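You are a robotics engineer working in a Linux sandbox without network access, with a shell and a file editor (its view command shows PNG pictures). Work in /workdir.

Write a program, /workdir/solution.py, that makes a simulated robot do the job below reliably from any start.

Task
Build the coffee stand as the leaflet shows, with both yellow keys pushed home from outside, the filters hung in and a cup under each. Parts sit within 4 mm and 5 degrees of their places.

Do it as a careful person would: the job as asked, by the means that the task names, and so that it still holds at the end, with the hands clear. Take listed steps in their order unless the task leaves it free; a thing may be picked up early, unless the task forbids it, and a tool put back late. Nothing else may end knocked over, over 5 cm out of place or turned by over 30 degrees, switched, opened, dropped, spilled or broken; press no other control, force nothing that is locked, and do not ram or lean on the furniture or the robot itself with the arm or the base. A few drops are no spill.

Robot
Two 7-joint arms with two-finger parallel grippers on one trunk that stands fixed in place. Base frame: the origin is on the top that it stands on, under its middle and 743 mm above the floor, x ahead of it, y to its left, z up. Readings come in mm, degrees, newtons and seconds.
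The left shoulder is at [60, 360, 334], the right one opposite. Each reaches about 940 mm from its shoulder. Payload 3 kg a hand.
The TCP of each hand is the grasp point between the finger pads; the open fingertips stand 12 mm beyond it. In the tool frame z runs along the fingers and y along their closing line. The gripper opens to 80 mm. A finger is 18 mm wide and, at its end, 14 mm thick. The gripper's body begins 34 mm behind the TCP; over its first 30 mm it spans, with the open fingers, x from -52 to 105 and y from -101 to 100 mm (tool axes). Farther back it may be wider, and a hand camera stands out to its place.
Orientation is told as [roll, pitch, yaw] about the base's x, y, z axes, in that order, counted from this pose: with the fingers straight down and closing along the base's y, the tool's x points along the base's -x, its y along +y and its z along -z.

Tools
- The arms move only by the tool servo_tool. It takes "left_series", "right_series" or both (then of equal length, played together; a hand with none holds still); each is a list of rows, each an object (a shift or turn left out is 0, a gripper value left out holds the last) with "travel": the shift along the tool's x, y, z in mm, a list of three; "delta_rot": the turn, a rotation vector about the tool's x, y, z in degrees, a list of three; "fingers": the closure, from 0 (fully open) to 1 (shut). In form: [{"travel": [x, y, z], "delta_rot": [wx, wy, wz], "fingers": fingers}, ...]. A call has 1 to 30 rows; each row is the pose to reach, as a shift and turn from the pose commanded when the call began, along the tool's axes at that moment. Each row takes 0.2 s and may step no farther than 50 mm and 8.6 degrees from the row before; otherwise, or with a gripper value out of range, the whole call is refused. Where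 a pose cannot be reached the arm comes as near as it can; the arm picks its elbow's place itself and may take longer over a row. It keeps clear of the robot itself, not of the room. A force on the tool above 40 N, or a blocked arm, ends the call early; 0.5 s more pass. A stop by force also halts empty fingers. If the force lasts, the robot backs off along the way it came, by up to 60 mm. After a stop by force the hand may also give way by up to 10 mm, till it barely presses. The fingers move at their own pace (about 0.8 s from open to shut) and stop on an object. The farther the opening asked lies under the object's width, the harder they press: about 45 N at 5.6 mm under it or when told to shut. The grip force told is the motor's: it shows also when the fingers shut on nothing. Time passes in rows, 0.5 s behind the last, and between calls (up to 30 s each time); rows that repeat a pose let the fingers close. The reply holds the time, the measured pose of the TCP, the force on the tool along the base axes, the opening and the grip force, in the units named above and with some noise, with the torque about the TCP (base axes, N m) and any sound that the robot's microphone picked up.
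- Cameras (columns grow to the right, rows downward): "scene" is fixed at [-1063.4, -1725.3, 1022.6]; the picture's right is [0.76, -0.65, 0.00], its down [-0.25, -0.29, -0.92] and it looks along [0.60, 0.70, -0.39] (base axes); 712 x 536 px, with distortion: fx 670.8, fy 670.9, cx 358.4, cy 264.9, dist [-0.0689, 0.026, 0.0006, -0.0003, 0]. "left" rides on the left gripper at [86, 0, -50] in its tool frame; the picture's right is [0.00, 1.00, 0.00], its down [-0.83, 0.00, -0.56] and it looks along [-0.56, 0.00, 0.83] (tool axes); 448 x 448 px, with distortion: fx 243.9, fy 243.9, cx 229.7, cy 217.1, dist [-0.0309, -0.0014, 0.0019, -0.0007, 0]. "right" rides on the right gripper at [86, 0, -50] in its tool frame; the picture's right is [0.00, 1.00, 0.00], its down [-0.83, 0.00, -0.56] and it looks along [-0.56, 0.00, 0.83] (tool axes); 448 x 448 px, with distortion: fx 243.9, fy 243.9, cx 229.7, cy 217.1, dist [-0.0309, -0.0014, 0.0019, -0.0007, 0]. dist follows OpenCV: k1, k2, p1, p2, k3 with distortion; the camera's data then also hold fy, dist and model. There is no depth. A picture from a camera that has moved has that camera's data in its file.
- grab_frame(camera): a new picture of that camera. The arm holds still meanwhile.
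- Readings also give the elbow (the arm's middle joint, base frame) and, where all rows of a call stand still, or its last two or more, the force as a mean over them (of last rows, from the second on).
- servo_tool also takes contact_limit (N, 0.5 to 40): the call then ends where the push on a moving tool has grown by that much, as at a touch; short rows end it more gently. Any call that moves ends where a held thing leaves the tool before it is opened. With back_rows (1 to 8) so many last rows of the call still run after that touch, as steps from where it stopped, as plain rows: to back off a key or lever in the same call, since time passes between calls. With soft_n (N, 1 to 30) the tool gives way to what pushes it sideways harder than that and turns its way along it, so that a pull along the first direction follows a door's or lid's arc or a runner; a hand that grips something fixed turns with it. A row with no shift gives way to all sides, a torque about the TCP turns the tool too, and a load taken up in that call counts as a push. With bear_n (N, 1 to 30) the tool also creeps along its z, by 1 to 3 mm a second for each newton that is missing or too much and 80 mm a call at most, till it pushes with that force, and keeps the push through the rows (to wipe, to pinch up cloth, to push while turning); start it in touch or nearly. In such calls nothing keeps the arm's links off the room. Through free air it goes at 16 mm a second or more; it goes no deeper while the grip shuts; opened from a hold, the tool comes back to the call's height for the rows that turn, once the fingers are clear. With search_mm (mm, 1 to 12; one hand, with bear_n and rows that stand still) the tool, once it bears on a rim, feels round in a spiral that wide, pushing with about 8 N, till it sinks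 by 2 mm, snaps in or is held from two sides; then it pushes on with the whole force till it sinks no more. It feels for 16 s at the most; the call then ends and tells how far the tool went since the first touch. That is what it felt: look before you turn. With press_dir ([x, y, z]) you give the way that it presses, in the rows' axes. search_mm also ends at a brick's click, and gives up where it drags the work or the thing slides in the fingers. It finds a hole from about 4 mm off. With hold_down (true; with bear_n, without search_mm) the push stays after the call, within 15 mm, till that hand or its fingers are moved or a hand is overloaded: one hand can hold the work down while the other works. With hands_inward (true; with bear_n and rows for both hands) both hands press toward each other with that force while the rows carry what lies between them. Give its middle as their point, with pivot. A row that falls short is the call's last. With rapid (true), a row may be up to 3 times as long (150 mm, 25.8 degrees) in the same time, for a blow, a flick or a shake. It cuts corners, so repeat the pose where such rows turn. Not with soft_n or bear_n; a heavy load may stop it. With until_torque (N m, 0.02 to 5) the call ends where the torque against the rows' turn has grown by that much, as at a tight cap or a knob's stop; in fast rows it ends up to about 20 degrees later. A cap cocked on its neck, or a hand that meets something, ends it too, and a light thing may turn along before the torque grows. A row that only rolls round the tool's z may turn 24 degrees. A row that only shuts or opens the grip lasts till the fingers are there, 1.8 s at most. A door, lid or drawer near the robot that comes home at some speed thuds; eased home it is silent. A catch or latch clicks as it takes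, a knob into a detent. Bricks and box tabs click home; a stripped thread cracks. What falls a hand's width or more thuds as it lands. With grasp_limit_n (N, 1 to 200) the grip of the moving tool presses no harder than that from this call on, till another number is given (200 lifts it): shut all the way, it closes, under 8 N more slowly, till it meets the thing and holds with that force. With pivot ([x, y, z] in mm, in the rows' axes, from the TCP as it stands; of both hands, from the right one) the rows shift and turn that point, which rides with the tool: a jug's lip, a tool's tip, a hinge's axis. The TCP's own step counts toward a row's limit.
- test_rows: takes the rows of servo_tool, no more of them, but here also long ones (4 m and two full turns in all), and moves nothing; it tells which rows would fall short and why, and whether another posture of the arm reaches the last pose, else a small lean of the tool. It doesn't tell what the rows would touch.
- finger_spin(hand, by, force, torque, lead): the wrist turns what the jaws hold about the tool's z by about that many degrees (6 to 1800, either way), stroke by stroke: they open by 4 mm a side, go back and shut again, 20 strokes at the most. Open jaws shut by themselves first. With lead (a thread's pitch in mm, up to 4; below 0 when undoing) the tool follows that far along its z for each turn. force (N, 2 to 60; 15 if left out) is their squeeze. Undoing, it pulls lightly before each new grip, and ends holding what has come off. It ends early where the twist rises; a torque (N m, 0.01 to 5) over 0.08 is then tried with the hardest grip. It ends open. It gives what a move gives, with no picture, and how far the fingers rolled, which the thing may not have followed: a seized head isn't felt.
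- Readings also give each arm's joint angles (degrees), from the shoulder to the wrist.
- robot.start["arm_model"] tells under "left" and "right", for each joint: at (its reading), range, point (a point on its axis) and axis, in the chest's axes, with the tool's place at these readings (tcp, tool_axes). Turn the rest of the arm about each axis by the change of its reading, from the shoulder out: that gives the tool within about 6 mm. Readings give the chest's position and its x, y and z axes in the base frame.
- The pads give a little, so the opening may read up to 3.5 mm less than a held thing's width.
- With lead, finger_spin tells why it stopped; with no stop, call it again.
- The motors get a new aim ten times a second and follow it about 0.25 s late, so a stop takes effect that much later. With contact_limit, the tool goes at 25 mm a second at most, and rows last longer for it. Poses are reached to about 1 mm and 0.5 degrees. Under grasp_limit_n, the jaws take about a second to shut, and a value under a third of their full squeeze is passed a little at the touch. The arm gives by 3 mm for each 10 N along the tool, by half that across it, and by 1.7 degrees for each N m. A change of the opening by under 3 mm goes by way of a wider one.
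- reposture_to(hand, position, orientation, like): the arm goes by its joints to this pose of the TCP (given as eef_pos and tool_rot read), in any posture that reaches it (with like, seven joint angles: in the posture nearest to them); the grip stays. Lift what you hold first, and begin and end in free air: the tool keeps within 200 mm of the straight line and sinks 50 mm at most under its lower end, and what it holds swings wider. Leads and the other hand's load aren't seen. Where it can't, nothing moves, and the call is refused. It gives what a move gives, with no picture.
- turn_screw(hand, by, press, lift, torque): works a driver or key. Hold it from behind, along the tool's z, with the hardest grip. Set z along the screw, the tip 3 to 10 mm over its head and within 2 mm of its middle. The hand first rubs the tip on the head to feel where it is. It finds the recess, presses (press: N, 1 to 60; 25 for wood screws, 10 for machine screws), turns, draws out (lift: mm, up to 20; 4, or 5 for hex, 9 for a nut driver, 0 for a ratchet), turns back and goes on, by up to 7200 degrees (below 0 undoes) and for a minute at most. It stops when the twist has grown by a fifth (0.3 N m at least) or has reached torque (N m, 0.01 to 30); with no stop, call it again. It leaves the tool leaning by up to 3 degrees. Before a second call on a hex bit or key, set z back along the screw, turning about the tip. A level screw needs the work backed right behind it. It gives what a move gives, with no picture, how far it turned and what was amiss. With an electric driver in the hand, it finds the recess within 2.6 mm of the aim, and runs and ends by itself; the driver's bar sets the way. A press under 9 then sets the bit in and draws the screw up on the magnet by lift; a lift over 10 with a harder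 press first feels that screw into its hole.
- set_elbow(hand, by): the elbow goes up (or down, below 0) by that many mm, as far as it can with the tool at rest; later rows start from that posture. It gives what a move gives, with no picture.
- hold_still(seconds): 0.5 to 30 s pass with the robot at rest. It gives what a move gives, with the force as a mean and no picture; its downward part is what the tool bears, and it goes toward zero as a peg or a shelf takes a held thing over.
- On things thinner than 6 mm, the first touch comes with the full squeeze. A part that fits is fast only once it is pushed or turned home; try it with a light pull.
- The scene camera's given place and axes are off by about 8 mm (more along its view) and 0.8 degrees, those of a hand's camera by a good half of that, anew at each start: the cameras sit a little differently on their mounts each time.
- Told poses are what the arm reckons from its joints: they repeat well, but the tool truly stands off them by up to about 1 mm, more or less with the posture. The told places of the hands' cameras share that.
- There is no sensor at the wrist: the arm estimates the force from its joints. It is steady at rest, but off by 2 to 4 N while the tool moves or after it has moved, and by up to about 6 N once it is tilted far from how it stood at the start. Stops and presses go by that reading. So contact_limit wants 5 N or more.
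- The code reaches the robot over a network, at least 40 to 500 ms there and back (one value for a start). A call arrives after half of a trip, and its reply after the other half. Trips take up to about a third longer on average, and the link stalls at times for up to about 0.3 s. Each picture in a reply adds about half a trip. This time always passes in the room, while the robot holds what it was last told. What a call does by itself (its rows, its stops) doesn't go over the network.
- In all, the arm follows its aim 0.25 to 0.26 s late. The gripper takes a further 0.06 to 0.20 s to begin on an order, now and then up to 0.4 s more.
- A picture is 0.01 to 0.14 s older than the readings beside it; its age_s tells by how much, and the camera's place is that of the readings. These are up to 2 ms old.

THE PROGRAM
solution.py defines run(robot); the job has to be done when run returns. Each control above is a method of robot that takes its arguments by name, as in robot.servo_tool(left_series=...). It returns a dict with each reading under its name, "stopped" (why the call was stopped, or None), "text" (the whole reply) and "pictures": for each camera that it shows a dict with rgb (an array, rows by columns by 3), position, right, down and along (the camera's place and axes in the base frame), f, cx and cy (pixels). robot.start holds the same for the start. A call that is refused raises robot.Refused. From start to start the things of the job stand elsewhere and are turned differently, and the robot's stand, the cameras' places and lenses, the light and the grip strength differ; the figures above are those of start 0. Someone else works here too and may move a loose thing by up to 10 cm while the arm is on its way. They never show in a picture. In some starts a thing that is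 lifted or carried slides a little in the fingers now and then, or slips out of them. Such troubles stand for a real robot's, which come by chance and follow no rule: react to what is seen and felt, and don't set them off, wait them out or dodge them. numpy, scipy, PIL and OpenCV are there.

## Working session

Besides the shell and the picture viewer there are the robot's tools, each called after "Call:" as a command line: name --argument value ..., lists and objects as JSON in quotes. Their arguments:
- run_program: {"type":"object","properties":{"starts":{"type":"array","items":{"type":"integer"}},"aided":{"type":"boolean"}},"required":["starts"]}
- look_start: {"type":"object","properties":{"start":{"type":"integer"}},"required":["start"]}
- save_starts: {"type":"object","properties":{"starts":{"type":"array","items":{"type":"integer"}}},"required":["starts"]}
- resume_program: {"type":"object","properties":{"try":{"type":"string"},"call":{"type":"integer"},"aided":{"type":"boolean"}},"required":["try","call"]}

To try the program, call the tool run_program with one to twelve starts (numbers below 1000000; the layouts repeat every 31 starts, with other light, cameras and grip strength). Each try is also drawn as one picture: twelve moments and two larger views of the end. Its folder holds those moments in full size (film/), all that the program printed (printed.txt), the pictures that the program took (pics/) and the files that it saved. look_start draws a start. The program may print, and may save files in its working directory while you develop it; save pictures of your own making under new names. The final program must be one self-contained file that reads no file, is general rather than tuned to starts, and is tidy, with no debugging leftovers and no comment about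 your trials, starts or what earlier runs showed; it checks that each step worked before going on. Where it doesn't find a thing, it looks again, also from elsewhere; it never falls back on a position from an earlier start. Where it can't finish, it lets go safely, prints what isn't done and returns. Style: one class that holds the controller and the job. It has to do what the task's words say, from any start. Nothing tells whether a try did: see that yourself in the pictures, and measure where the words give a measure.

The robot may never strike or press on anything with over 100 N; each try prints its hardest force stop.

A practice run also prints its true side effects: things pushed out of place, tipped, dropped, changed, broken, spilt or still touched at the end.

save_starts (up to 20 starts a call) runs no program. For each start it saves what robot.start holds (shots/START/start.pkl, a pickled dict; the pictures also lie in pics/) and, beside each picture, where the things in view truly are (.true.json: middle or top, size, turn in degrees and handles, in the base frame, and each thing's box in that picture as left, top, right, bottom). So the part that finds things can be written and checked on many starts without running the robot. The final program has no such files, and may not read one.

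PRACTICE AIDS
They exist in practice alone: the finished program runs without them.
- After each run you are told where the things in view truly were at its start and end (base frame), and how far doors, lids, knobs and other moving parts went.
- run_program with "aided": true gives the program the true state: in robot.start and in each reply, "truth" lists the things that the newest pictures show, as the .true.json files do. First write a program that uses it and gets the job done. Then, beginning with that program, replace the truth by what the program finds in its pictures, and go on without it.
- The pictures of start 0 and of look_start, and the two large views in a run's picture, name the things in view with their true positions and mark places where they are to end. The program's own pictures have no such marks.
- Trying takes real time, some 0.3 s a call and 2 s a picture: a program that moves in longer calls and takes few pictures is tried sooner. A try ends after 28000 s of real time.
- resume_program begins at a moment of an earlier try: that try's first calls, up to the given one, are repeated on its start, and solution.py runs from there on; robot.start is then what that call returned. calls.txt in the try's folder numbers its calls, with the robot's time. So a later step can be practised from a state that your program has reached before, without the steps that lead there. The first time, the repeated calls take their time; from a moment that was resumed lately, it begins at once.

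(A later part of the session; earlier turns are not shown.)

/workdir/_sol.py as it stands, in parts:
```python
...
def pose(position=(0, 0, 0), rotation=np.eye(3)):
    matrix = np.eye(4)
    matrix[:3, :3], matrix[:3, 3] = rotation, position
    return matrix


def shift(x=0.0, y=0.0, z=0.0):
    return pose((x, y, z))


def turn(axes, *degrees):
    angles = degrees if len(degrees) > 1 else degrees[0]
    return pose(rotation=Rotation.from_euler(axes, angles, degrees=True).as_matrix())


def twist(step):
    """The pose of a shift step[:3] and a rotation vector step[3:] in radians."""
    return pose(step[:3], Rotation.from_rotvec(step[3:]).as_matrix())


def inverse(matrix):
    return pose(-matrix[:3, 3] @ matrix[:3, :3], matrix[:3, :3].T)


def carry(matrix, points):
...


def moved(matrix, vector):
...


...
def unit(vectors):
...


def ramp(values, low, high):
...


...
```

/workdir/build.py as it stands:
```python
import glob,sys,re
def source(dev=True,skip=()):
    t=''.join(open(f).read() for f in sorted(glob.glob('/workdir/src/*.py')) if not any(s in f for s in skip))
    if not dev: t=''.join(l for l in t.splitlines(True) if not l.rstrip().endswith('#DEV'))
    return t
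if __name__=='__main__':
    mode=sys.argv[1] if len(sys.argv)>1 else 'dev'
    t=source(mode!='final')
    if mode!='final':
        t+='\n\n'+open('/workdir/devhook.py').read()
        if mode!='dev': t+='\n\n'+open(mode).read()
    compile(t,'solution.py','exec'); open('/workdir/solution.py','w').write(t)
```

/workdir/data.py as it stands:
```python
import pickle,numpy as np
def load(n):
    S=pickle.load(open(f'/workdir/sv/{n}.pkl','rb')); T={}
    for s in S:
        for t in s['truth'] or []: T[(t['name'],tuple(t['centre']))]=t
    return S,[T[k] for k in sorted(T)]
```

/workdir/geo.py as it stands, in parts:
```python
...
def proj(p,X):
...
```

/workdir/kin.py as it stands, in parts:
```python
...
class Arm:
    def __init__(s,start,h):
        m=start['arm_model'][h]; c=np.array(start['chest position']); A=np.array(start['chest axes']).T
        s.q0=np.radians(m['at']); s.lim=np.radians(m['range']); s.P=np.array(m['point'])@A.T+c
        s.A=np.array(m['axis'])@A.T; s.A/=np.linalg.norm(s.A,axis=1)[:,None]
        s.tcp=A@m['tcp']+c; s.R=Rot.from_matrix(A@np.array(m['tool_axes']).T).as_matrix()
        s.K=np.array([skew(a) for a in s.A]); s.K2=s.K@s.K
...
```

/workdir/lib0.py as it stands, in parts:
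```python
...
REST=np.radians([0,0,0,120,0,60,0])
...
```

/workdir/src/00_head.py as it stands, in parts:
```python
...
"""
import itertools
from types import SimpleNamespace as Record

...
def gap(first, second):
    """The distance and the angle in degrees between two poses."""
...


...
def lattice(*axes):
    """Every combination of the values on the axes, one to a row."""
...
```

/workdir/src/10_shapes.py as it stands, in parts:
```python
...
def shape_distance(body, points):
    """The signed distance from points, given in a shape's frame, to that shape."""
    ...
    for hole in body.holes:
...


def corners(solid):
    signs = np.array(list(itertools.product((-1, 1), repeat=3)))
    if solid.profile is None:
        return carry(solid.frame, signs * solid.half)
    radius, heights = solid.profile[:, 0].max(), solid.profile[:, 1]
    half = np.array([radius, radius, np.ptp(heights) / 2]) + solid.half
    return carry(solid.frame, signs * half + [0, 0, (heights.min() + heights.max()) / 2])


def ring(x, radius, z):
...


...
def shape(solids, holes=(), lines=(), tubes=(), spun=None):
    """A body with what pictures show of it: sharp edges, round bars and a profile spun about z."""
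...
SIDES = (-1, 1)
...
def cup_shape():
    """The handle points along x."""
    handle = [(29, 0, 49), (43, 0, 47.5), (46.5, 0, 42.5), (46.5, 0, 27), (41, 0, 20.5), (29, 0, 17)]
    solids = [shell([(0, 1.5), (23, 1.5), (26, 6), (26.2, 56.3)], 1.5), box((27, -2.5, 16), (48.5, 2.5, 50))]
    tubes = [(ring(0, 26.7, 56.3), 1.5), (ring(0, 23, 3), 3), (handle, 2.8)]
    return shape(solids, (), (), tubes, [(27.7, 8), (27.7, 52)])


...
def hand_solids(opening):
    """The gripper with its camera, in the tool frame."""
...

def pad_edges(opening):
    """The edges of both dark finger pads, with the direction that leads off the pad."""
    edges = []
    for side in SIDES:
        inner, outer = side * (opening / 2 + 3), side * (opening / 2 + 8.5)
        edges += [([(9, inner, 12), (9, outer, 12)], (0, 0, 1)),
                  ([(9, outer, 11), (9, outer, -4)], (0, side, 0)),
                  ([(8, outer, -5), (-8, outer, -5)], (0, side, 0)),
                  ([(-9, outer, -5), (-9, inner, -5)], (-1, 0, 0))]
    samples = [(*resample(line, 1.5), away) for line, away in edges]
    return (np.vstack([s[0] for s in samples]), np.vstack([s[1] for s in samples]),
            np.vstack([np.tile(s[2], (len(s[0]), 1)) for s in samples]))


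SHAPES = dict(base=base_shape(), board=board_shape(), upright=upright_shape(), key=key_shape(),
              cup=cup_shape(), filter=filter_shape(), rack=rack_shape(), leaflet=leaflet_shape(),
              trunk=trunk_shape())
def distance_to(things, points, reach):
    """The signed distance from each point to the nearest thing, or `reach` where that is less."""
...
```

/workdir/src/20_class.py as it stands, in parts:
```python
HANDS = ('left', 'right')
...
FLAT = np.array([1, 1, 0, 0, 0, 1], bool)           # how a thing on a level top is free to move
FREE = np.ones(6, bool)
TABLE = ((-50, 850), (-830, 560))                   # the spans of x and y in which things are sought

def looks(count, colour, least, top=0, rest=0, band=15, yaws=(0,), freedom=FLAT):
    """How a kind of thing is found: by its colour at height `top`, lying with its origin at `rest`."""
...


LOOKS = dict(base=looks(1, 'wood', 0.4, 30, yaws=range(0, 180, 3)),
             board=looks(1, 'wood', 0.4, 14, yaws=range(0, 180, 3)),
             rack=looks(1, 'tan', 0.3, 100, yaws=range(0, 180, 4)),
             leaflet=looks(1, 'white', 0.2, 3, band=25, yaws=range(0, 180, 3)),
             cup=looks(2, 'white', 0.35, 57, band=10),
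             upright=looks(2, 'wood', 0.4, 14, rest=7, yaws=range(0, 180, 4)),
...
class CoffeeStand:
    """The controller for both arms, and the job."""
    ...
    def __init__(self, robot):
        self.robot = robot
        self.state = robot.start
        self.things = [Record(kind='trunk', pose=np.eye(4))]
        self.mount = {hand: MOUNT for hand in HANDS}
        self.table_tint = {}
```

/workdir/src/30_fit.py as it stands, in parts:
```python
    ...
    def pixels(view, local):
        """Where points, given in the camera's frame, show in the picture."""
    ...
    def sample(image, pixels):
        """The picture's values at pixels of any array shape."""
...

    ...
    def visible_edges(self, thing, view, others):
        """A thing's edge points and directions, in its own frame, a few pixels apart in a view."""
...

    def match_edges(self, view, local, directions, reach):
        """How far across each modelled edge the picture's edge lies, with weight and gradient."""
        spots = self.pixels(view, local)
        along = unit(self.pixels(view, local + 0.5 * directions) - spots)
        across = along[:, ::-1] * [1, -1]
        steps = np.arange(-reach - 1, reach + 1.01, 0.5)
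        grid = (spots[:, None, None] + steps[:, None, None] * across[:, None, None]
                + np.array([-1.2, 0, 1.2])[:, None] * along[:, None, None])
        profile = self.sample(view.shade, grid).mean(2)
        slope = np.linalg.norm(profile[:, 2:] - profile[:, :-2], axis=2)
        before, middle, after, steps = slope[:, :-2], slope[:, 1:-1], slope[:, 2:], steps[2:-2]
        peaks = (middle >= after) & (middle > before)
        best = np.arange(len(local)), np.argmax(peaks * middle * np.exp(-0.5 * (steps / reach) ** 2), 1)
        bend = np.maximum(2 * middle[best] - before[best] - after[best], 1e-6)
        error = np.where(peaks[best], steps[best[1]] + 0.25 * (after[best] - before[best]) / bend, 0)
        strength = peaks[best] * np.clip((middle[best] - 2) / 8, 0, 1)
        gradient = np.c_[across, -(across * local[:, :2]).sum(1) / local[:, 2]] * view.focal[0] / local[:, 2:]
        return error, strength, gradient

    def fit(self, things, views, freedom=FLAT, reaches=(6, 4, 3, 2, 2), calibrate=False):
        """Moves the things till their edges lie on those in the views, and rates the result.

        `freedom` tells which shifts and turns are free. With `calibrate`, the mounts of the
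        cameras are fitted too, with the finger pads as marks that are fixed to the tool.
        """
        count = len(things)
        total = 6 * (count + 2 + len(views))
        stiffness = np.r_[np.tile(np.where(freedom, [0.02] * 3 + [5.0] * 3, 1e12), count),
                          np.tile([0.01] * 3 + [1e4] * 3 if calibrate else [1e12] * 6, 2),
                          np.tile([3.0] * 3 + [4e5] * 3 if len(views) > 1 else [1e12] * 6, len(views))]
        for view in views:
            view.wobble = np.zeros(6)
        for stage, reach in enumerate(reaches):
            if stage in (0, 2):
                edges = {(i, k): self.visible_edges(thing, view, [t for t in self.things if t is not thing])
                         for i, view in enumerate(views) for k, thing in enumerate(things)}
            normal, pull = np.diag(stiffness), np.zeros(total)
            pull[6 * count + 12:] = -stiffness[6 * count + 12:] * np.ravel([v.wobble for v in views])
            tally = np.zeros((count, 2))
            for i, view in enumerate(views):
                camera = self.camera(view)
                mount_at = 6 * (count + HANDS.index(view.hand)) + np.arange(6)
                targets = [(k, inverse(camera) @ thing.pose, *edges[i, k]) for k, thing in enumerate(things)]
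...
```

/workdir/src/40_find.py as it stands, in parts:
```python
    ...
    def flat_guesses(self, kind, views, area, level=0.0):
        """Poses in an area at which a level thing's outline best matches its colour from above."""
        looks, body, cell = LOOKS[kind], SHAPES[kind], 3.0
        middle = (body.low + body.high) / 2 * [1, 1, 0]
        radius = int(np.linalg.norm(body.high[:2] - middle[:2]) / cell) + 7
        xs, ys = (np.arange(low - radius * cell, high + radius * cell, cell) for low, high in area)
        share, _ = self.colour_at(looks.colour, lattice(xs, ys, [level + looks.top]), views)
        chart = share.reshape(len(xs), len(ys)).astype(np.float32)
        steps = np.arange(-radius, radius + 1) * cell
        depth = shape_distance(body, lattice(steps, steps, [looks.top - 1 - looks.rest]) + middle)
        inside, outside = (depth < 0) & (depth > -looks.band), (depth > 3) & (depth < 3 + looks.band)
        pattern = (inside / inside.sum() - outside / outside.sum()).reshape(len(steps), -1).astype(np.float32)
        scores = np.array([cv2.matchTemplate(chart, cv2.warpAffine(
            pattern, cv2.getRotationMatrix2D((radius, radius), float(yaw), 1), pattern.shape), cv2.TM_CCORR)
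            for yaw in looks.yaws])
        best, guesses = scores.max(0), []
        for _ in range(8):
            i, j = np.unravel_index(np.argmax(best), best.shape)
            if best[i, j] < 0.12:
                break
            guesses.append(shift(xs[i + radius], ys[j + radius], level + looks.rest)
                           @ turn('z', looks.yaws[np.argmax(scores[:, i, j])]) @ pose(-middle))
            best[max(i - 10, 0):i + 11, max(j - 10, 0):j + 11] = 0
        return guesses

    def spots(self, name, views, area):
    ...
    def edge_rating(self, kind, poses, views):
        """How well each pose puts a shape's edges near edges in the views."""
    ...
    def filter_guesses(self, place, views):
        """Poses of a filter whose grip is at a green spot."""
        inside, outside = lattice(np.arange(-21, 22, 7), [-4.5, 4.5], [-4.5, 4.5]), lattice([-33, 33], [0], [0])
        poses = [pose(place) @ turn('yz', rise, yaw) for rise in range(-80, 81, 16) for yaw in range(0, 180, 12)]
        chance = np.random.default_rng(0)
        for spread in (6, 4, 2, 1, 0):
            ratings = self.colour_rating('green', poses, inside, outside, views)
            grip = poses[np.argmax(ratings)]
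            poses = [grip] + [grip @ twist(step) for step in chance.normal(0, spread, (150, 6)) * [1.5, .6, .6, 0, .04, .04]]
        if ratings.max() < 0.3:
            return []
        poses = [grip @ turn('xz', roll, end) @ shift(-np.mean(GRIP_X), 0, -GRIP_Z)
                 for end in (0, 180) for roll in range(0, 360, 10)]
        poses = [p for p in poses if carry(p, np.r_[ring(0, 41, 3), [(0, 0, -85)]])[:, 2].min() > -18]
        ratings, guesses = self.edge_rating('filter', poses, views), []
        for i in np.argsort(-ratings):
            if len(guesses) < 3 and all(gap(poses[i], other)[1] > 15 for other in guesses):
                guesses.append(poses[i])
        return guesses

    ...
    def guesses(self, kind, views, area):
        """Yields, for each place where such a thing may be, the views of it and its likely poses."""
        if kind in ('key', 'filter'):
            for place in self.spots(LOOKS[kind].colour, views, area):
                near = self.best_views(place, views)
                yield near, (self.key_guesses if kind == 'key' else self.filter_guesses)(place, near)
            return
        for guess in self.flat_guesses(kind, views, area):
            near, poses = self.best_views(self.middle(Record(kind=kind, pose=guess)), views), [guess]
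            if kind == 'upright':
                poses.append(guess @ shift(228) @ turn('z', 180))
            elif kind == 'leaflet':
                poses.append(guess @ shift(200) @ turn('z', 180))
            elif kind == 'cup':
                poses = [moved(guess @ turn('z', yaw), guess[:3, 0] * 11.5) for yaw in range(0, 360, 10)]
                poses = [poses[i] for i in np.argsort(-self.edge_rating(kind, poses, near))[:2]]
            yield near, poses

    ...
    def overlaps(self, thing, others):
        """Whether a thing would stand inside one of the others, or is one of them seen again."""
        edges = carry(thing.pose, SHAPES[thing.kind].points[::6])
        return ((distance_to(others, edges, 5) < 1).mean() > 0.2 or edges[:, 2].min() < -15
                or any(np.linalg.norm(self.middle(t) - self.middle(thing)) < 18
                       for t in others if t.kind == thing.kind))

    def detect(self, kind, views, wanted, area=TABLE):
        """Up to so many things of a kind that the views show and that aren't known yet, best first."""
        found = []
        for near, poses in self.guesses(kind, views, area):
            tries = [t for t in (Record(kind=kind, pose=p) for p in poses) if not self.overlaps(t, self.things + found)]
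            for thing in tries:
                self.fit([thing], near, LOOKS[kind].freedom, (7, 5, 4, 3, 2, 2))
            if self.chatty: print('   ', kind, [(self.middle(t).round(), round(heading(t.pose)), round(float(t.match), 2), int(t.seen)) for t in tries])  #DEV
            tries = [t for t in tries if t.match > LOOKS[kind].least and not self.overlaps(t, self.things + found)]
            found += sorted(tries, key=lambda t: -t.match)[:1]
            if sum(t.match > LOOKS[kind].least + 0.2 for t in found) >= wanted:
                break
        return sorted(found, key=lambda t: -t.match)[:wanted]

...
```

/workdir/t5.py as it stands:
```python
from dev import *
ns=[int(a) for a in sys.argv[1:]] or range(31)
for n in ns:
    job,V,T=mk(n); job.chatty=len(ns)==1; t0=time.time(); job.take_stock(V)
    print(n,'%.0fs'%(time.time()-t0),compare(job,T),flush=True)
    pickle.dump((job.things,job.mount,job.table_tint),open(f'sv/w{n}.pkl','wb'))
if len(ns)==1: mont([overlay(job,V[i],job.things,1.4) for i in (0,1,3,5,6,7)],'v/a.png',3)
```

View /workdir/v/a.png

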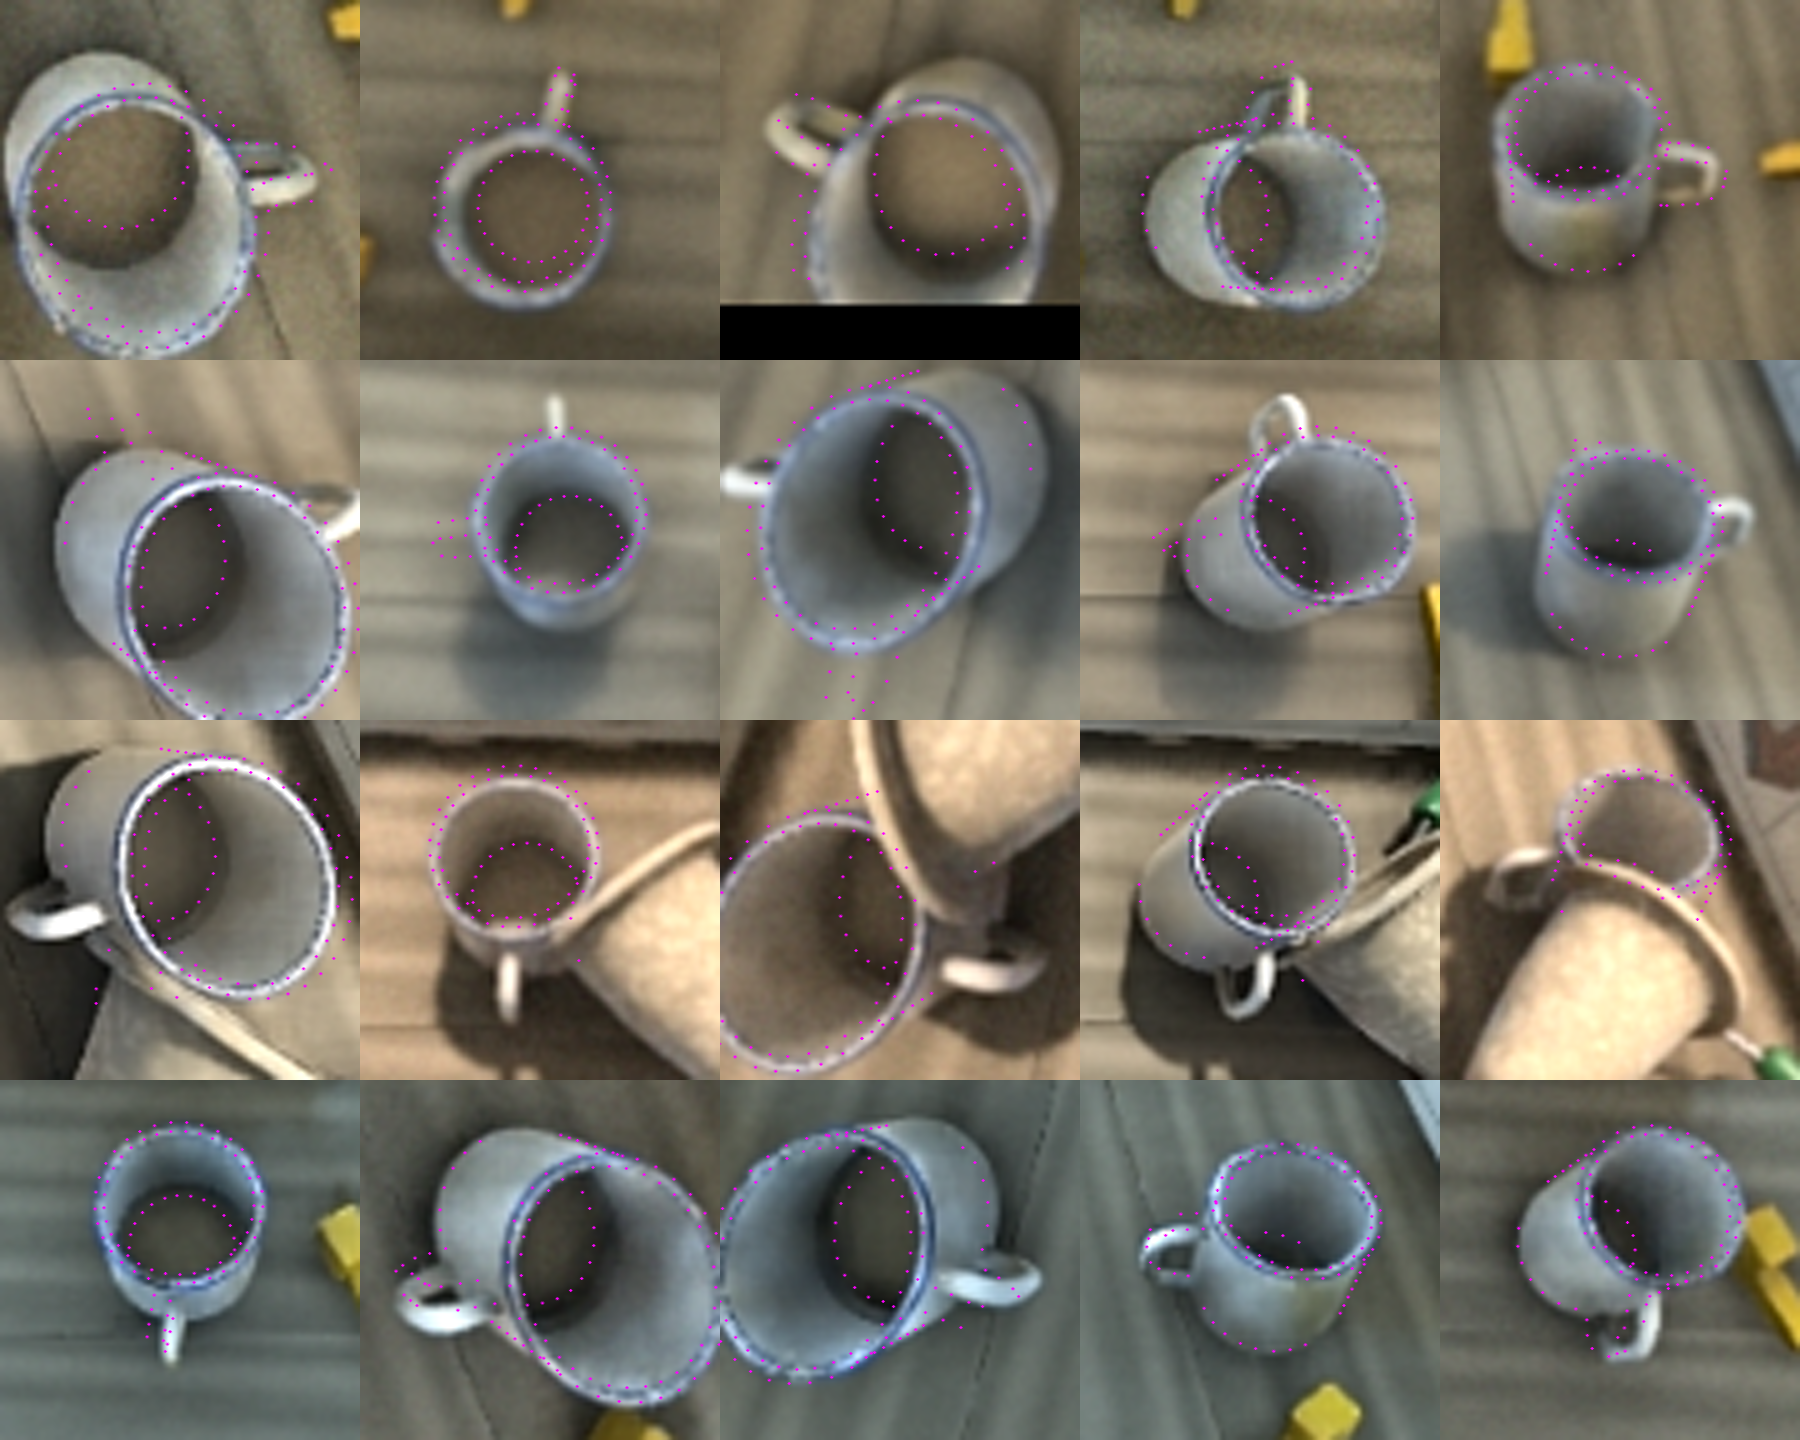

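```bash
cd /workdir && python3 - <<'E'
s=open('src/30_fit.py').read()
a=s.index("    def match_edges"); b=s.index("    def fit(")
s=s[:a]+'''    def edge_profiles(self, view, local, directions, reach):
        """The picture's slope across each modelled edge, and how a shift in space moves that edge."""
        spots = self.pixels(view, local)
        along = unit(self.pixels(view, local + 0.5 * directions) - spots)
        across = along[:, ::-1] * [1, -1]
        steps = np.arange(-reach - 1, reach + 1.01, 0.5)
        grid = (spots[:, None, None] + steps[:, None, None] * across[:, None, None]
                + np.array([-1.2, 0, 1.2])[:, None] * along[:, None, None])
        profile = self.sample(view.shade, grid).mean(2)
        gradient = np.c_[across, -(across * local[:, :2]).sum(1) / local[:, 2]] * view.focal[0] / local[:, 2:]
        return np.linalg.norm(profile[:, 2:] - profile[:, :-2], axis=2), gradient

    def match_edges(self, view, local, directions, reach):
        """How far across each modelled edge the picture's edge lies, with weight and gradient."""
        slope, gradient = self.edge_profiles(view, local, directions, reach)
        before, middle, after = slope[:, :-2], slope[:, 1:-1], slope[:, 2:]
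        steps = np.arange(-reach, reach + 0.01, 0.5)
        peaks = (middle >= after) & (middle > before)
        best = np.arange(len(local)), np.argmax(peaks * middle * np.exp(-0.5 * (steps / reach) ** 2), 1)
        bend = np.maximum(2 * middle[best] - before[best] - after[best], 1e-6)
        error = np.where(peaks[best], steps[best[1]] + 0.25 * (after[best] - before[best]) / bend, 0)
        return error, peaks[best] * ramp(middle[best], 2, 10), gradient

    def snap(self, thing, views, freedom, spread):
        """Tries many small moves of a thing, some `spread` mm wide, and makes the one that fits best."""
        body, reach, profiles, rows = SHAPES[thing.kind], 14, [], []
        for view in views:
            points, directions = self.visible_edges(thing, view, self.besides(thing))
            if len(points):
                camera = self.camera(view)
                seen_at = inverse(camera) @ thing.pose
                slope, gradient = self.edge_profiles(view, carry(seen_at, points), directions @ seen_at[:3, :3].T, reach)
                peaks = (slope[:, 1:-1] >= slope[:, 2:]) & (slope[:, 1:-1] > slope[:, :-2])
                profiles.append(peaks * ramp(slope[:, 1:-1], 2, 16))
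                push, lever = gradient @ camera[:3, :3].T, (points - body.points.mean(0)) @ thing.pose[:3, :3].T
                rows.append(np.c_[push, np.cross(lever, push)])
        if not rows:
            return
        profiles, rows = np.vstack(profiles).astype(np.float32), np.vstack(rows)
        scale = freedom * np.repeat([1, 1 / np.linalg.norm(body.points.std(0))], 3)
        chance, best = np.random.default_rng(0), np.zeros((1, 6))
        for share, blur in ((0.6, 2.5), (0.35, 2), (0.2, 1.5), (0.1, 1.5), (0.05, 1.5)):
            smooth = cv2.GaussianBlur(profiles, (13, 1), blur)
            smooth[:, [0, -1]] = 0
            steps = np.r_[best, best[chance.integers(len(best), size=600)]
                          + chance.normal(0, share * spread, (600, 6)) * scale]
            columns = np.clip(2 * (steps @ rows.T + reach) + 0.5, 0, 4 * reach).astype(int)
            best = steps[np.argsort(-smooth[np.arange(len(rows)), columns].sum(1))[:8]]
        middle = pose(carry(thing.pose, body.points.mean(0)))
        thing.pose = middle @ twist(best[0]) @ inverse(middle) @ thing.pose

    def refit(self, thing, views, freedom, spread=8):
        """Finds a thing's exact pose from a rough one."""
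        self.snap(thing, views, freedom, spread)
        self.snap(thing, views, freedom, spread / 2)
        self.fit([thing], views, freedom, (2, 2, 2))

    def besides(self, *things):
        return [other for other in self.things if all(other is not thing for thing in things)]

'''+s[b:]
s=s.replace("self.visible_edges(thing, view, [t for t in self.things if t is not thing])","self.visible_edges(thing, view, self.besides(thing))")
s=s.replace("if stage in (0, 2):","if stage % 3 == 0:")
open('src/30_fit.py','w').write(s)
s=open('src/10_shapes.py').read()
s=s.replace("""    tubes = [(ring(0, 26.7, 56.3), 1.5), (ring(0, 23, 3), 3), (handle, 2.8)]
    return shape(solids, (), (), tubes,""","""    tubes = [(ring(0, 26.7, 56.3), 1.5), (handle, 2.8)]
    return shape(solids, (), [ring(0, 26, 1.5), ring(0, 24.3, 5)], tubes,""").replace("(23, 1.5), (26, 6), (26.2, 56.3)","(24, 1.5), (26.2, 4), (26.2, 56.3)")
open('src/10_shapes.py','w').write(s)
s=open('src/40_find.py').read()
s=s.replace("self.fit([thing], near, LOOKS[kind].freedom, (7, 5, 4, 3, 2, 2))","self.refit(thing, near, LOOKS[kind].freedom)")
s=s.replace("""        edges = carry(thing.pose, SHAPES[thing.kind].points[::6])
        return ((distance_to(others, edges, 5) < 1).mean() > 0.2 or edges[:, 2].min() < -15
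""","""        edges = carry(thing.pose, SHAPES[thing.kind].points[::6])
        edges += 2 * unit(self.middle(thing) - edges) - [0, 0, 1]
        return ((distance_to(others, edges, 5) < -0.5).mean() > 0.2 or edges[:, 2].min() < -15
""")
s=s.replace("""        poses = [p for p in poses if carry(p, np.r_[ring(0, 41, 3), [(0, 0, -85)]])[:, 2].min() > -18]
""","""        poses = [p for p in poses if carry(p, np.r_[ring(0, 40, 3), [(0, 0, -85)]])[:, 2].min() > -18
                 and (p[2, 2] > -0.5 or p[2, 3] < 60)]
""")
s=s.replace("""                poses = [moved(guess @ turn('z', yaw), guess[:3, 0] * 11.5) for yaw in range(0, 360, 10)]
                poses = [poses[i] for i in np.argsort(-self.edge_rating(kind, poses, near))[:2]]
""","""                cup = Record(kind=kind, pose=guess)
                self.snap(cup, near, FLAT * (np.arange(6) < 3), 8)
                poses = [cup.pose @ turn('z', yaw) for yaw in range(0, 360, 8)]
                poses = [poses[i] for i in np.argsort(-self.edge_rating(kind, poses, near))[:2]]
""")
s=s.replace("""        best, guesses = scores.max(0), []
        for _ in range(8):""","""        best, apart = scores.max(0), max(10, int(min(body.high[:2] - middle[:2]) / cell))
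        for _ in range(12):""")
s=s.replace("""            guesses.append(shift(xs[i + radius], ys[j + radius], level + looks.rest)
                           @ turn('z', looks.yaws[np.argmax(scores[:, i, j])]) @ pose(-middle))
            best[max(i - 10, 0):i + 11, max(j - 10, 0):j + 11] = 0
        return guesses
""","""            yield (shift(xs[i + radius], ys[j + radius], level + looks.rest)
                   @ turn('z', looks.yaws[np.argmax(scores[:, i, j])]) @ pose(-middle))
            best[max(i - apart, 0):i + apart + 1, max(j - apart, 0):j + apart + 1] = 0
""")
s=s.replace("""        chart = share.reshape(len(xs), len(ys)).astype(np.float32)
""","""        chart = share.reshape(len(xs), len(ys)).astype(np.float32)
        if looks.colour == 'white':     # the robot is white too
            chart[xs < 135] = 0
""")
open('src/40_find.py','w').write(s)
s=open('src/20_class.py').read()
s=s.replace("leaflet=looks(1, 'white', 0.2,","leaflet=looks(1, 'white', 0.4,").replace("cup=looks(2, 'white', 0.35","cup=looks(2, 'white', 0.45")
open('src/20_class.py','w').write(s)
E
cat > all5.sh <<'E'
export OMP_NUM_THREADS=1 OPENBLAS_NUM_THREADS=1; (python3 t5.py $(seq 0 15) > v/o1.txt & sleep 2; python3 t5.py $(seq 16 30) > v/o2.txt; wait); cat v/o1.txt v/o2.txt | awk 'NF>2'
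E
bash all5.sh
```

```text
1 8s !!fi 244.6/1/0.78
8 6s !!fi 438.6/15/0.74
11 7s !!fi 173.6/-0/0.85
14 9s !!fi 346.3/1/0.68 !!ke 5.1/-1/0.65
17 8s !!fi 11.1/15/0.64
18 11s !!le 6.3/0/0.71
20 9s !!fi 231.0/9/0.79
21 9s filter:MISSING filter:MISSING
23 6s !!fi 12.2/15/0.62
26 6s !!fi 104.4/1/0.81 !!ra 6.0/-1/0.54
27 8s !!up 17.4/180/0.56
28 9s !!fi 351.5/1/0.78
30 6s !!ra 7.3/-0/0.49
```

```bash
cd /workdir
python3 - <<'E'
from dev import *
for n in (0,14):
    S,T=load(n); st=S[0]['start']
    m=st['arm_model']['left']
    print(st['chest position'],st['chest axes'],st['left_joint angles'],st['left_eef_pos'],st['right_eef_pos'])
    if n==0:
        for k in m: print(k,np.array(m[k]).round(2).tolist())
print(np.array([load(n)[0][0]['start']['left_eef_pos']+load(n)[0][0]['start']['right_eef_pos'] for n in range(0,31,5)]) )
E
```

```text
[-0.1, 0.1, 334.0] [[1.0, 0.0, 0.0], [0.0, 1.0, 0.0], [0.0, 0.0, 1.0]] [20.5, 17.0, 6.0, 100.3, -2.0, 62.8, 27.1] [634.3, 82.0, 302.7] [694.5, -359.9, 302.8]
at [20.47, 17.02, 5.97, 100.31, -1.97, 62.77, 27.09]
range [[-164.0, 164.0], [-99.0, 99.0], [-164.0, 164.0], [6.0, 174.0], [-164.0, 164.0], [-33.0, 179.0], [-209.0, 119.0]]
point [[60.0, 360.0, 0.0], [60.0, 360.0, 0.0], [146.6, 327.7, 302.2], [217.1, 292.2, 278.2], [556.0, 122.1, 175.9], [556.0, 122.1, 175.9], [634.4, 82.0, 68.9]]
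axis [[0.0, 0.0, -1.0], [0.35, 0.94, 0.0], [-0.27, 0.1, -0.96], [0.44, 0.9, -0.03], [-0.79, 0.4, 0.46], [0.46, 0.89, 0.0], [-0.0, 0.0, 1.0]]Traceback (most recent call last):
  File "<stdin>", line 7, in <module>
numpy._core._exceptions._UFuncOutputCastingError: Cannot cast ufunc 'multiply' output from dtype('float64') to dtype('bool') with casting rule 'same_kind'
```

```bash
cd /workdir && python3 - <<'E'
s=open('src/10_shapes.py').read()
s=s.replace('''def pad_edges(opening):''','''def surface(body, step):
    """Points about `step` apart on a shape's surface."""
    points = lattice(*[np.linspace(low, high, int((high - low) / step) + 2) for low, high in zip(body.low, body.high)])
    points = points[np.abs(shape_distance(body, points)) < 0.6 * step]
    for _ in range(2):
        slope = [shape_distance(body, points + d) - shape_distance(body, points - d) for d in 0.1 * np.eye(3)]
        points = points - unit(np.transpose(slope)) * shape_distance(body, points)[:, None]
    return points


@functools.cache
def hand_balls(opening):
    """The hand up to the wrist as points in the tool frame, with the room that each needs."""
    balls = [(x, y, -88, 17) for x in (-17, 17) for y in (-30, 0, 30)]
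    balls += [(0, 0, z, 48) for z in (-145, -175, -205, -235, -255)]
    balls += [(-r, r, z, 27) for r in (32, 50) for z in (-130, -142)] + [(0, -55, -122, 22)]
    for i, solid in enumerate(hand_solids(opening)):
        points = surface(shape([solid]), 11 if i < 4 else 6)
        balls += list(np.c_[points, np.full(len(points), 2.5 if i < 4 else 0)])
    return np.array(balls)


@functools.cache
def load_points(kind):
    return surface(SHAPES[kind], 6 if kind == 'key' else 10)


def pad_edges(opening):''')
s=s.replace("""def corners(solid):
    signs = np.array(list(itertools.product((-1, 1), repeat=3)))""","""def corners(solid):
    signs = lattice(*[(-1, 1)] * 3)""")
open('src/10_shapes.py','w').write(s)
s=open('src/00_head.py').read()
s=s.replace("import itertools\n","import functools\nimport itertools\n")
open('src/00_head.py','w').write(s)
s=open('src/20_class.py').read()
s=s.replace("""        self.table_tint = {}
""","""        self.table_tint = {}
        self.arms = {hand: self.arm_model(hand) for hand in HANDS}
        self.held = {hand: None for hand in HANDS}
        self.chance = np.random.default_rng(0)
""")
s=s.replace("""TABLE = (""","""REST = np.radians([0, 0, 0, 120, 0, 60, -20])       # the posture that the arms are drawn to
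TABLE = (""")
open('src/20_class.py','w').write(s)
E
cat > src/50_arm.py <<'E'

    # ------------------------------------------------------------- the arms' reach and room

    def arm_model(self, hand):
        model = self.state['arm_model'][hand]
        chest = pose(self.state['chest position'], np.transpose(self.state['chest axes']))
        axes = unit(np.array(model['axis']) @ chest[:3, :3].T)
        tool = chest @ pose(model['tcp'], Rotation.from_matrix(np.transpose(model['tool_axes'])).as_matrix())
        return Record(at=np.radians(model['at']), limits=np.radians(model['range']).T, tool=tool, axes=axes,
                      points=carry(chest, model['point']), cross=np.cross(np.eye(3), axes[:, None]))

    def joints(self, hand):
        return np.radians(self.state[hand + '_joint angles'])

    def forward(self, hand, angles):
        """For each row of joint angles: the tool's pose, and each joint's place and axis."""
        arm, angles = self.arms[hand], np.atleast_2d(angles)
        spin, origin, points, axes = np.tile(np.eye(3), (len(angles), 1, 1)), 0, [], []
        for change, point, axis, cross in zip((angles - arm.at).T[..., None, None], arm.points, arm.axes, arm.cross):
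            points.append(spin @ point + origin)
            axes.append(spin @ axis)
            spin = spin @ (np.eye(3) + np.sin(change) * cross + (1 - np.cos(change)) * (cross @ cross))
            origin = points[-1] - spin @ point
        tools = np.tile(np.eye(4), (len(angles), 1, 1))
        tools[:, :3, :3], tools[:, :3, 3] = spin @ arm.tool[:3, :3], spin @ arm.tool[:3, 3] + origin
        return tools, np.stack(points, 1), np.stack(axes, 1)

    def solve(self, hand, targets, angles, pull=0.15, rounds=45):
        """Joint angles for the targets, sought from the given ones, and which targets they reach."""
        low, high = self.arms[hand].limits + np.radians([[4], [-4]])
        for remaining in range(rounds, 0, -1):
            tools, points, axes = self.forward(hand, angles)
            spin = Rotation.from_matrix(targets[:, :3, :3] @ tools[:, :3, :3].transpose(0, 2, 1)).as_rotvec()
            error = np.c_[(targets - tools)[:, :3, 3] / 300, spin][..., None]
            columns = np.concatenate([np.cross(axes, tools[:, None, :3, 3] - points) / 300, axes], 2)
            rows = columns.transpose(0, 2, 1)
            away = np.maximum(low + 0.4 - angles, 0) - np.maximum(angles - high + 0.4, 0)
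            drift = (pull * (remaining > 6) * ((REST - angles) * EASE + 4 * away))[..., None]
            step = (drift + columns @ np.linalg.solve(rows @ columns + 1e-3 * np.eye(6), error - rows @ drift))[..., 0]
            angles = np.clip(angles + step / np.maximum(np.abs(step).max(1, keepdims=True) / 0.4, 1), low, high)
        return angles, np.linalg.norm(error, axis=(1, 2)) < 0.002

    def strain(self, hand, angles):
        """How awkward postures are: far from rest, near the joints' ends, or stretched out."""
        low, high = self.arms[hand].limits
        room = np.minimum(angles - low, high - angles)
        return ((EASE * (angles - REST) ** 2).sum(-1) / 4 + 2 * (ramp(room, 0.4, 0) ** 2).sum(-1)
                + 3 * ramp(angles[..., 3], 0.95, 0.45))

    def postures(self, hand, targets):
        """For each target a few ways to reach it, the easiest first, and how awkward each is."""
        targets, shoulder = np.array(targets), self.arms[hand].points[0]
        seeds = np.tile(POSTURE_SEEDS, (len(targets), 1, 1))
        seeds[..., 0] -= np.arctan2(*(targets[:, :2, 3] - 150 * targets[:, :2, 2] - shoulder[:2]).T[::-1])[:, None]
        angles, reached = self.solve(hand, targets.repeat(len(POSTURE_SEEDS), axis=0), seeds.reshape(-1, 7))
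        costs = np.where(reached, self.strain(hand, angles), np.inf).reshape(len(targets), -1)
        order = np.argsort(costs, axis=1)
        return (np.take_along_axis(angles.reshape(seeds.shape), order[..., None], 1),
                np.take_along_axis(costs, order, 1))

    def arm_balls(self, hand, angles):
        """For each posture: the tool's pose, and balls (x, y, z, radius) that cover the arm."""
        tools, points, axes = self.forward(hand, angles)
        shoulder, upper, elbow, wrist = (points[:, i] for i in (1, 2, 3, 4))
        lower = elbow + (wrist - elbow) - axes[:, 4] * ((wrist - elbow) * axes[:, 4]).sum(1, keepdims=True)
        balls = [(shoulder + s * 60 * axes[:, 1], 68) for s in SIDES]
        balls += [(shoulder + t * (upper - shoulder), 64) for t in (0.3, 0.5, 0.7, 0.9)]
        balls += [(elbow + s * 50 * axes[:, 3], 66) for s in SIDES]
        balls += [(lower + t * (wrist - lower), 60) for t in (0.1, 0.3, 0.45)]
        balls += [(lower + t * (wrist - lower) + 75 * axes[:, 5], 42) for t in (0.55, 0.7, 0.85)]
        balls += [(wrist + d * axes[:, 5], 55) for d in (0, 40, 78)]
        return tools, np.stack([np.c_[centre, np.full(len(centre), radius)] for centre, radius in balls], 1)

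    def whole_arm(self, hand, angles):
        """Balls that cover an arm with its hand in one posture."""
        tools, balls = self.arm_balls(hand, angles)
        cover = np.array([(0, -65, -65, 60), (0, 0, -65, 60), (0, 65, -65, 60), (90, 0, -70, 35), (0, 0, -10, 55),
                          (-25, 25, -140, 65), (0, 0, -200, 55), (0, 0, -255, 50)])
        return np.r_[balls[0], np.c_[carry(tools[0], cover[:, :3]), cover[:, 3]]]

    @staticmethod
    def room(balls, things, reach=40):
        """For each row of balls, the least gap between them and the things or the table."""
        points, radii = balls[..., :3].reshape(-1, 3), balls[..., 3].ravel()
        gaps = np.minimum(distance_to(things, points, radii + reach), points[:, 2]) - radii
        return gaps.reshape(len(balls), -1).min(1)

    @staticmethod
    def spread(poses, balls):
        """The balls of a body, once for each of its poses."""
        poses = np.array(poses)
        points = balls[:, :3] @ poses[:, :3, :3].transpose(0, 2, 1) + poses[:, None, :3, 3]
        radii = balls[:, 3] if balls.shape[1] > 3 else np.zeros(len(balls))
        return np.concatenate([points, np.broadcast_to(radii[:, None], (*points.shape[:2], 1))], 2)

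    def arm_room(self, hand, angles, things, other=None):
        """For each posture, the least gap between the arm and the things, the robot or the table."""
        tools, balls = self.arm_balls(hand, angles)
        partner = HANDS[hand == 'left']
        other = self.whole_arm(partner, self.joints(partner) if other is None else other)
        outer = np.concatenate([balls[:, 8:], self.spread(tools, hand_balls(80)[::12])], 1)

        def gaps(first, second):
            apart = np.linalg.norm(first[:, :, None, :3] - second[:, None, :, :3], axis=3)
            return (apart - first[:, :, None, 3] - second[:, None, :, 3]).min((1, 2))
        return np.min([self.room(balls[:, 6:], things), gaps(np.concatenate([balls, outer], 1), other[None]) - 25,
                       gaps(outer[:, 6:], balls[:, :5]) - 5, self.room(outer, things[:1]) - 8], axis=0)

    def path_room(self, hand, start, end, opening):
        """The room along a turn of the joints, evenly, from one posture to another."""
        angles = np.linspace(start, end, int(np.abs(end - start).max() / 0.035) + 2)
        tools, held = self.forward(hand, angles)[0], self.held[hand]
        things = self.besides(held)
        rooms = [self.arm_room(hand, angles, things), self.room(self.spread(tools, hand_balls(opening)), things)]
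        if held:
            load = self.spread(tools @ held.in_hand, load_points(held.kind))
            upper = self.arm_balls(hand, angles)[1][:, :8]
            apart = np.linalg.norm(load[:, ::7, None, :3] - upper[:, None, :, :3], axis=3) - upper[:, None, :, 3]
            rooms += [self.room(load, things), apart.min((1, 2))]
        return np.min(rooms, axis=0), tools[:, :3, 3]

    def route(self, hand, start, goal, opening):
        """Postures that lead from one to another with room to spare, or None."""
        ends = [self.path_room(hand, q, q, opening)[0][0] for q in (start, goal)]

        def clear(first, second):
            rooms, places = self.path_room(hand, first, second, opening)
            need = np.full(len(rooms), 25.0)
            for angles, room, place in ((first, ends[0], places[0]), (second, ends[1], places[-1])):
                if angles is start or angles is goal:
                    need = np.minimum(need, room - 2 + 0.12 * np.linalg.norm(places - place, axis=1))
            return (rooms >= need).all() and places[:, 2].max() < 750

        if clear(start, goal):
            return [goal]
        tools = self.forward(hand, [start, goal])[0]
        layers = []
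        for angles, tool in zip((start, goal), tools):
            offsets = [(0, 0, rise) for rise in (70, 140, 220, 320)]
            offsets += list(self.chance.normal((0, 0, 170), 100, (14, 3)))
            found, reached = self.solve(hand, np.array([moved(tool, o) for o in offsets]),
                                        np.tile(angles, (len(offsets), 1)), pull=0, rounds=15)
            ways = (q for q in found[reached] if (clear(start, q) if angles is start else clear(q, goal)))
            layers.append(list(itertools.islice(ways, 4)))
        options = [[q] for q in layers[0] + layers[1]] + [list(pair) for pair in itertools.product(*layers)]
        for _ in range(30):
            between = (start + goal) / 2 + self.chance.normal(0, 0.45, 7)
            between[[1, 3]] = self.chance.normal((-0.2, 1.6), 0.3)
            options += [[a, np.clip(between, *self.arms[hand].limits + [[0.1], [-0.1]]), b]
                        for a, b in itertools.product(layers[0][-1:], layers[1][-1:])]
        for option in options:
            if all(clear(a, b) for a, b in zip([start] + option, option + [goal])):
                return option + [goal]
        return None
E
python3 - <<'E'
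s=open('/workdir/src/20_class.py').read()
s=s.replace("""TABLE = (""","""EASE = np.array([0.3, 0.6, 1.0, 0.3, 0.7, 0.5, 0.1])  # how strongly each joint is drawn to it
POSTURE_SEEDS = np.radians([[0, 0, 0, 120, 0, 60, 50], [0, 0, 0, 120, 0, 60, -140],
                            [-45, 20, 60, 120, -60, 70, -45], [45, 20, -60, 120, 60, 70, -45]])
TABLE = (""",1)
open('/workdir/src/20_class.py','w').write(s)
E
cat > t10.py <<'E'
from dev import *
S,T=load(0); st=S[0]['start']; job=CoffeeStand(Record(start=st))
print(len(hand_balls(80)),[len(load_points(k)) for k in SHAPES if k not in('trunk','leaflet')])
p=st['pictures']['scene'] if 'pictures' in st else pickle.load(open('shots/0/start.pkl','rb'))['pictures']['scene']
import geo
im=cv2.resize(np.ascontiguousarray(p['rgb'][...,::-1]),None,fx=3,fy=3,interpolation=cv2.INTER_CUBIC)
for h in ('right',):
    tl,b=job.arm_balls(h,job.joints(h)); print(gap(tl[0],job.tool(h)))
    B=np.r_[b[0],job.spread(tl,hand_balls(80))[0]]
    for x in B:
        u=geo.proj(p,x[:3])[0]*3+1; r=x[3]*p['f']/((x[:3]-p['position'])@p['along'])*3
        cv2.circle(im,tuple(map(int,u)),max(int(r),0),(255,0,255),1)
cv2.imwrite('v/a.png',im[200:1200,700:1700])
E
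python3 t10.py
```

```text
1074 [1406, 822, 383, 130, 219, 346, 1432]
(np.float64(0.9082110927823099), np.float64(0.12291216824406251))
```

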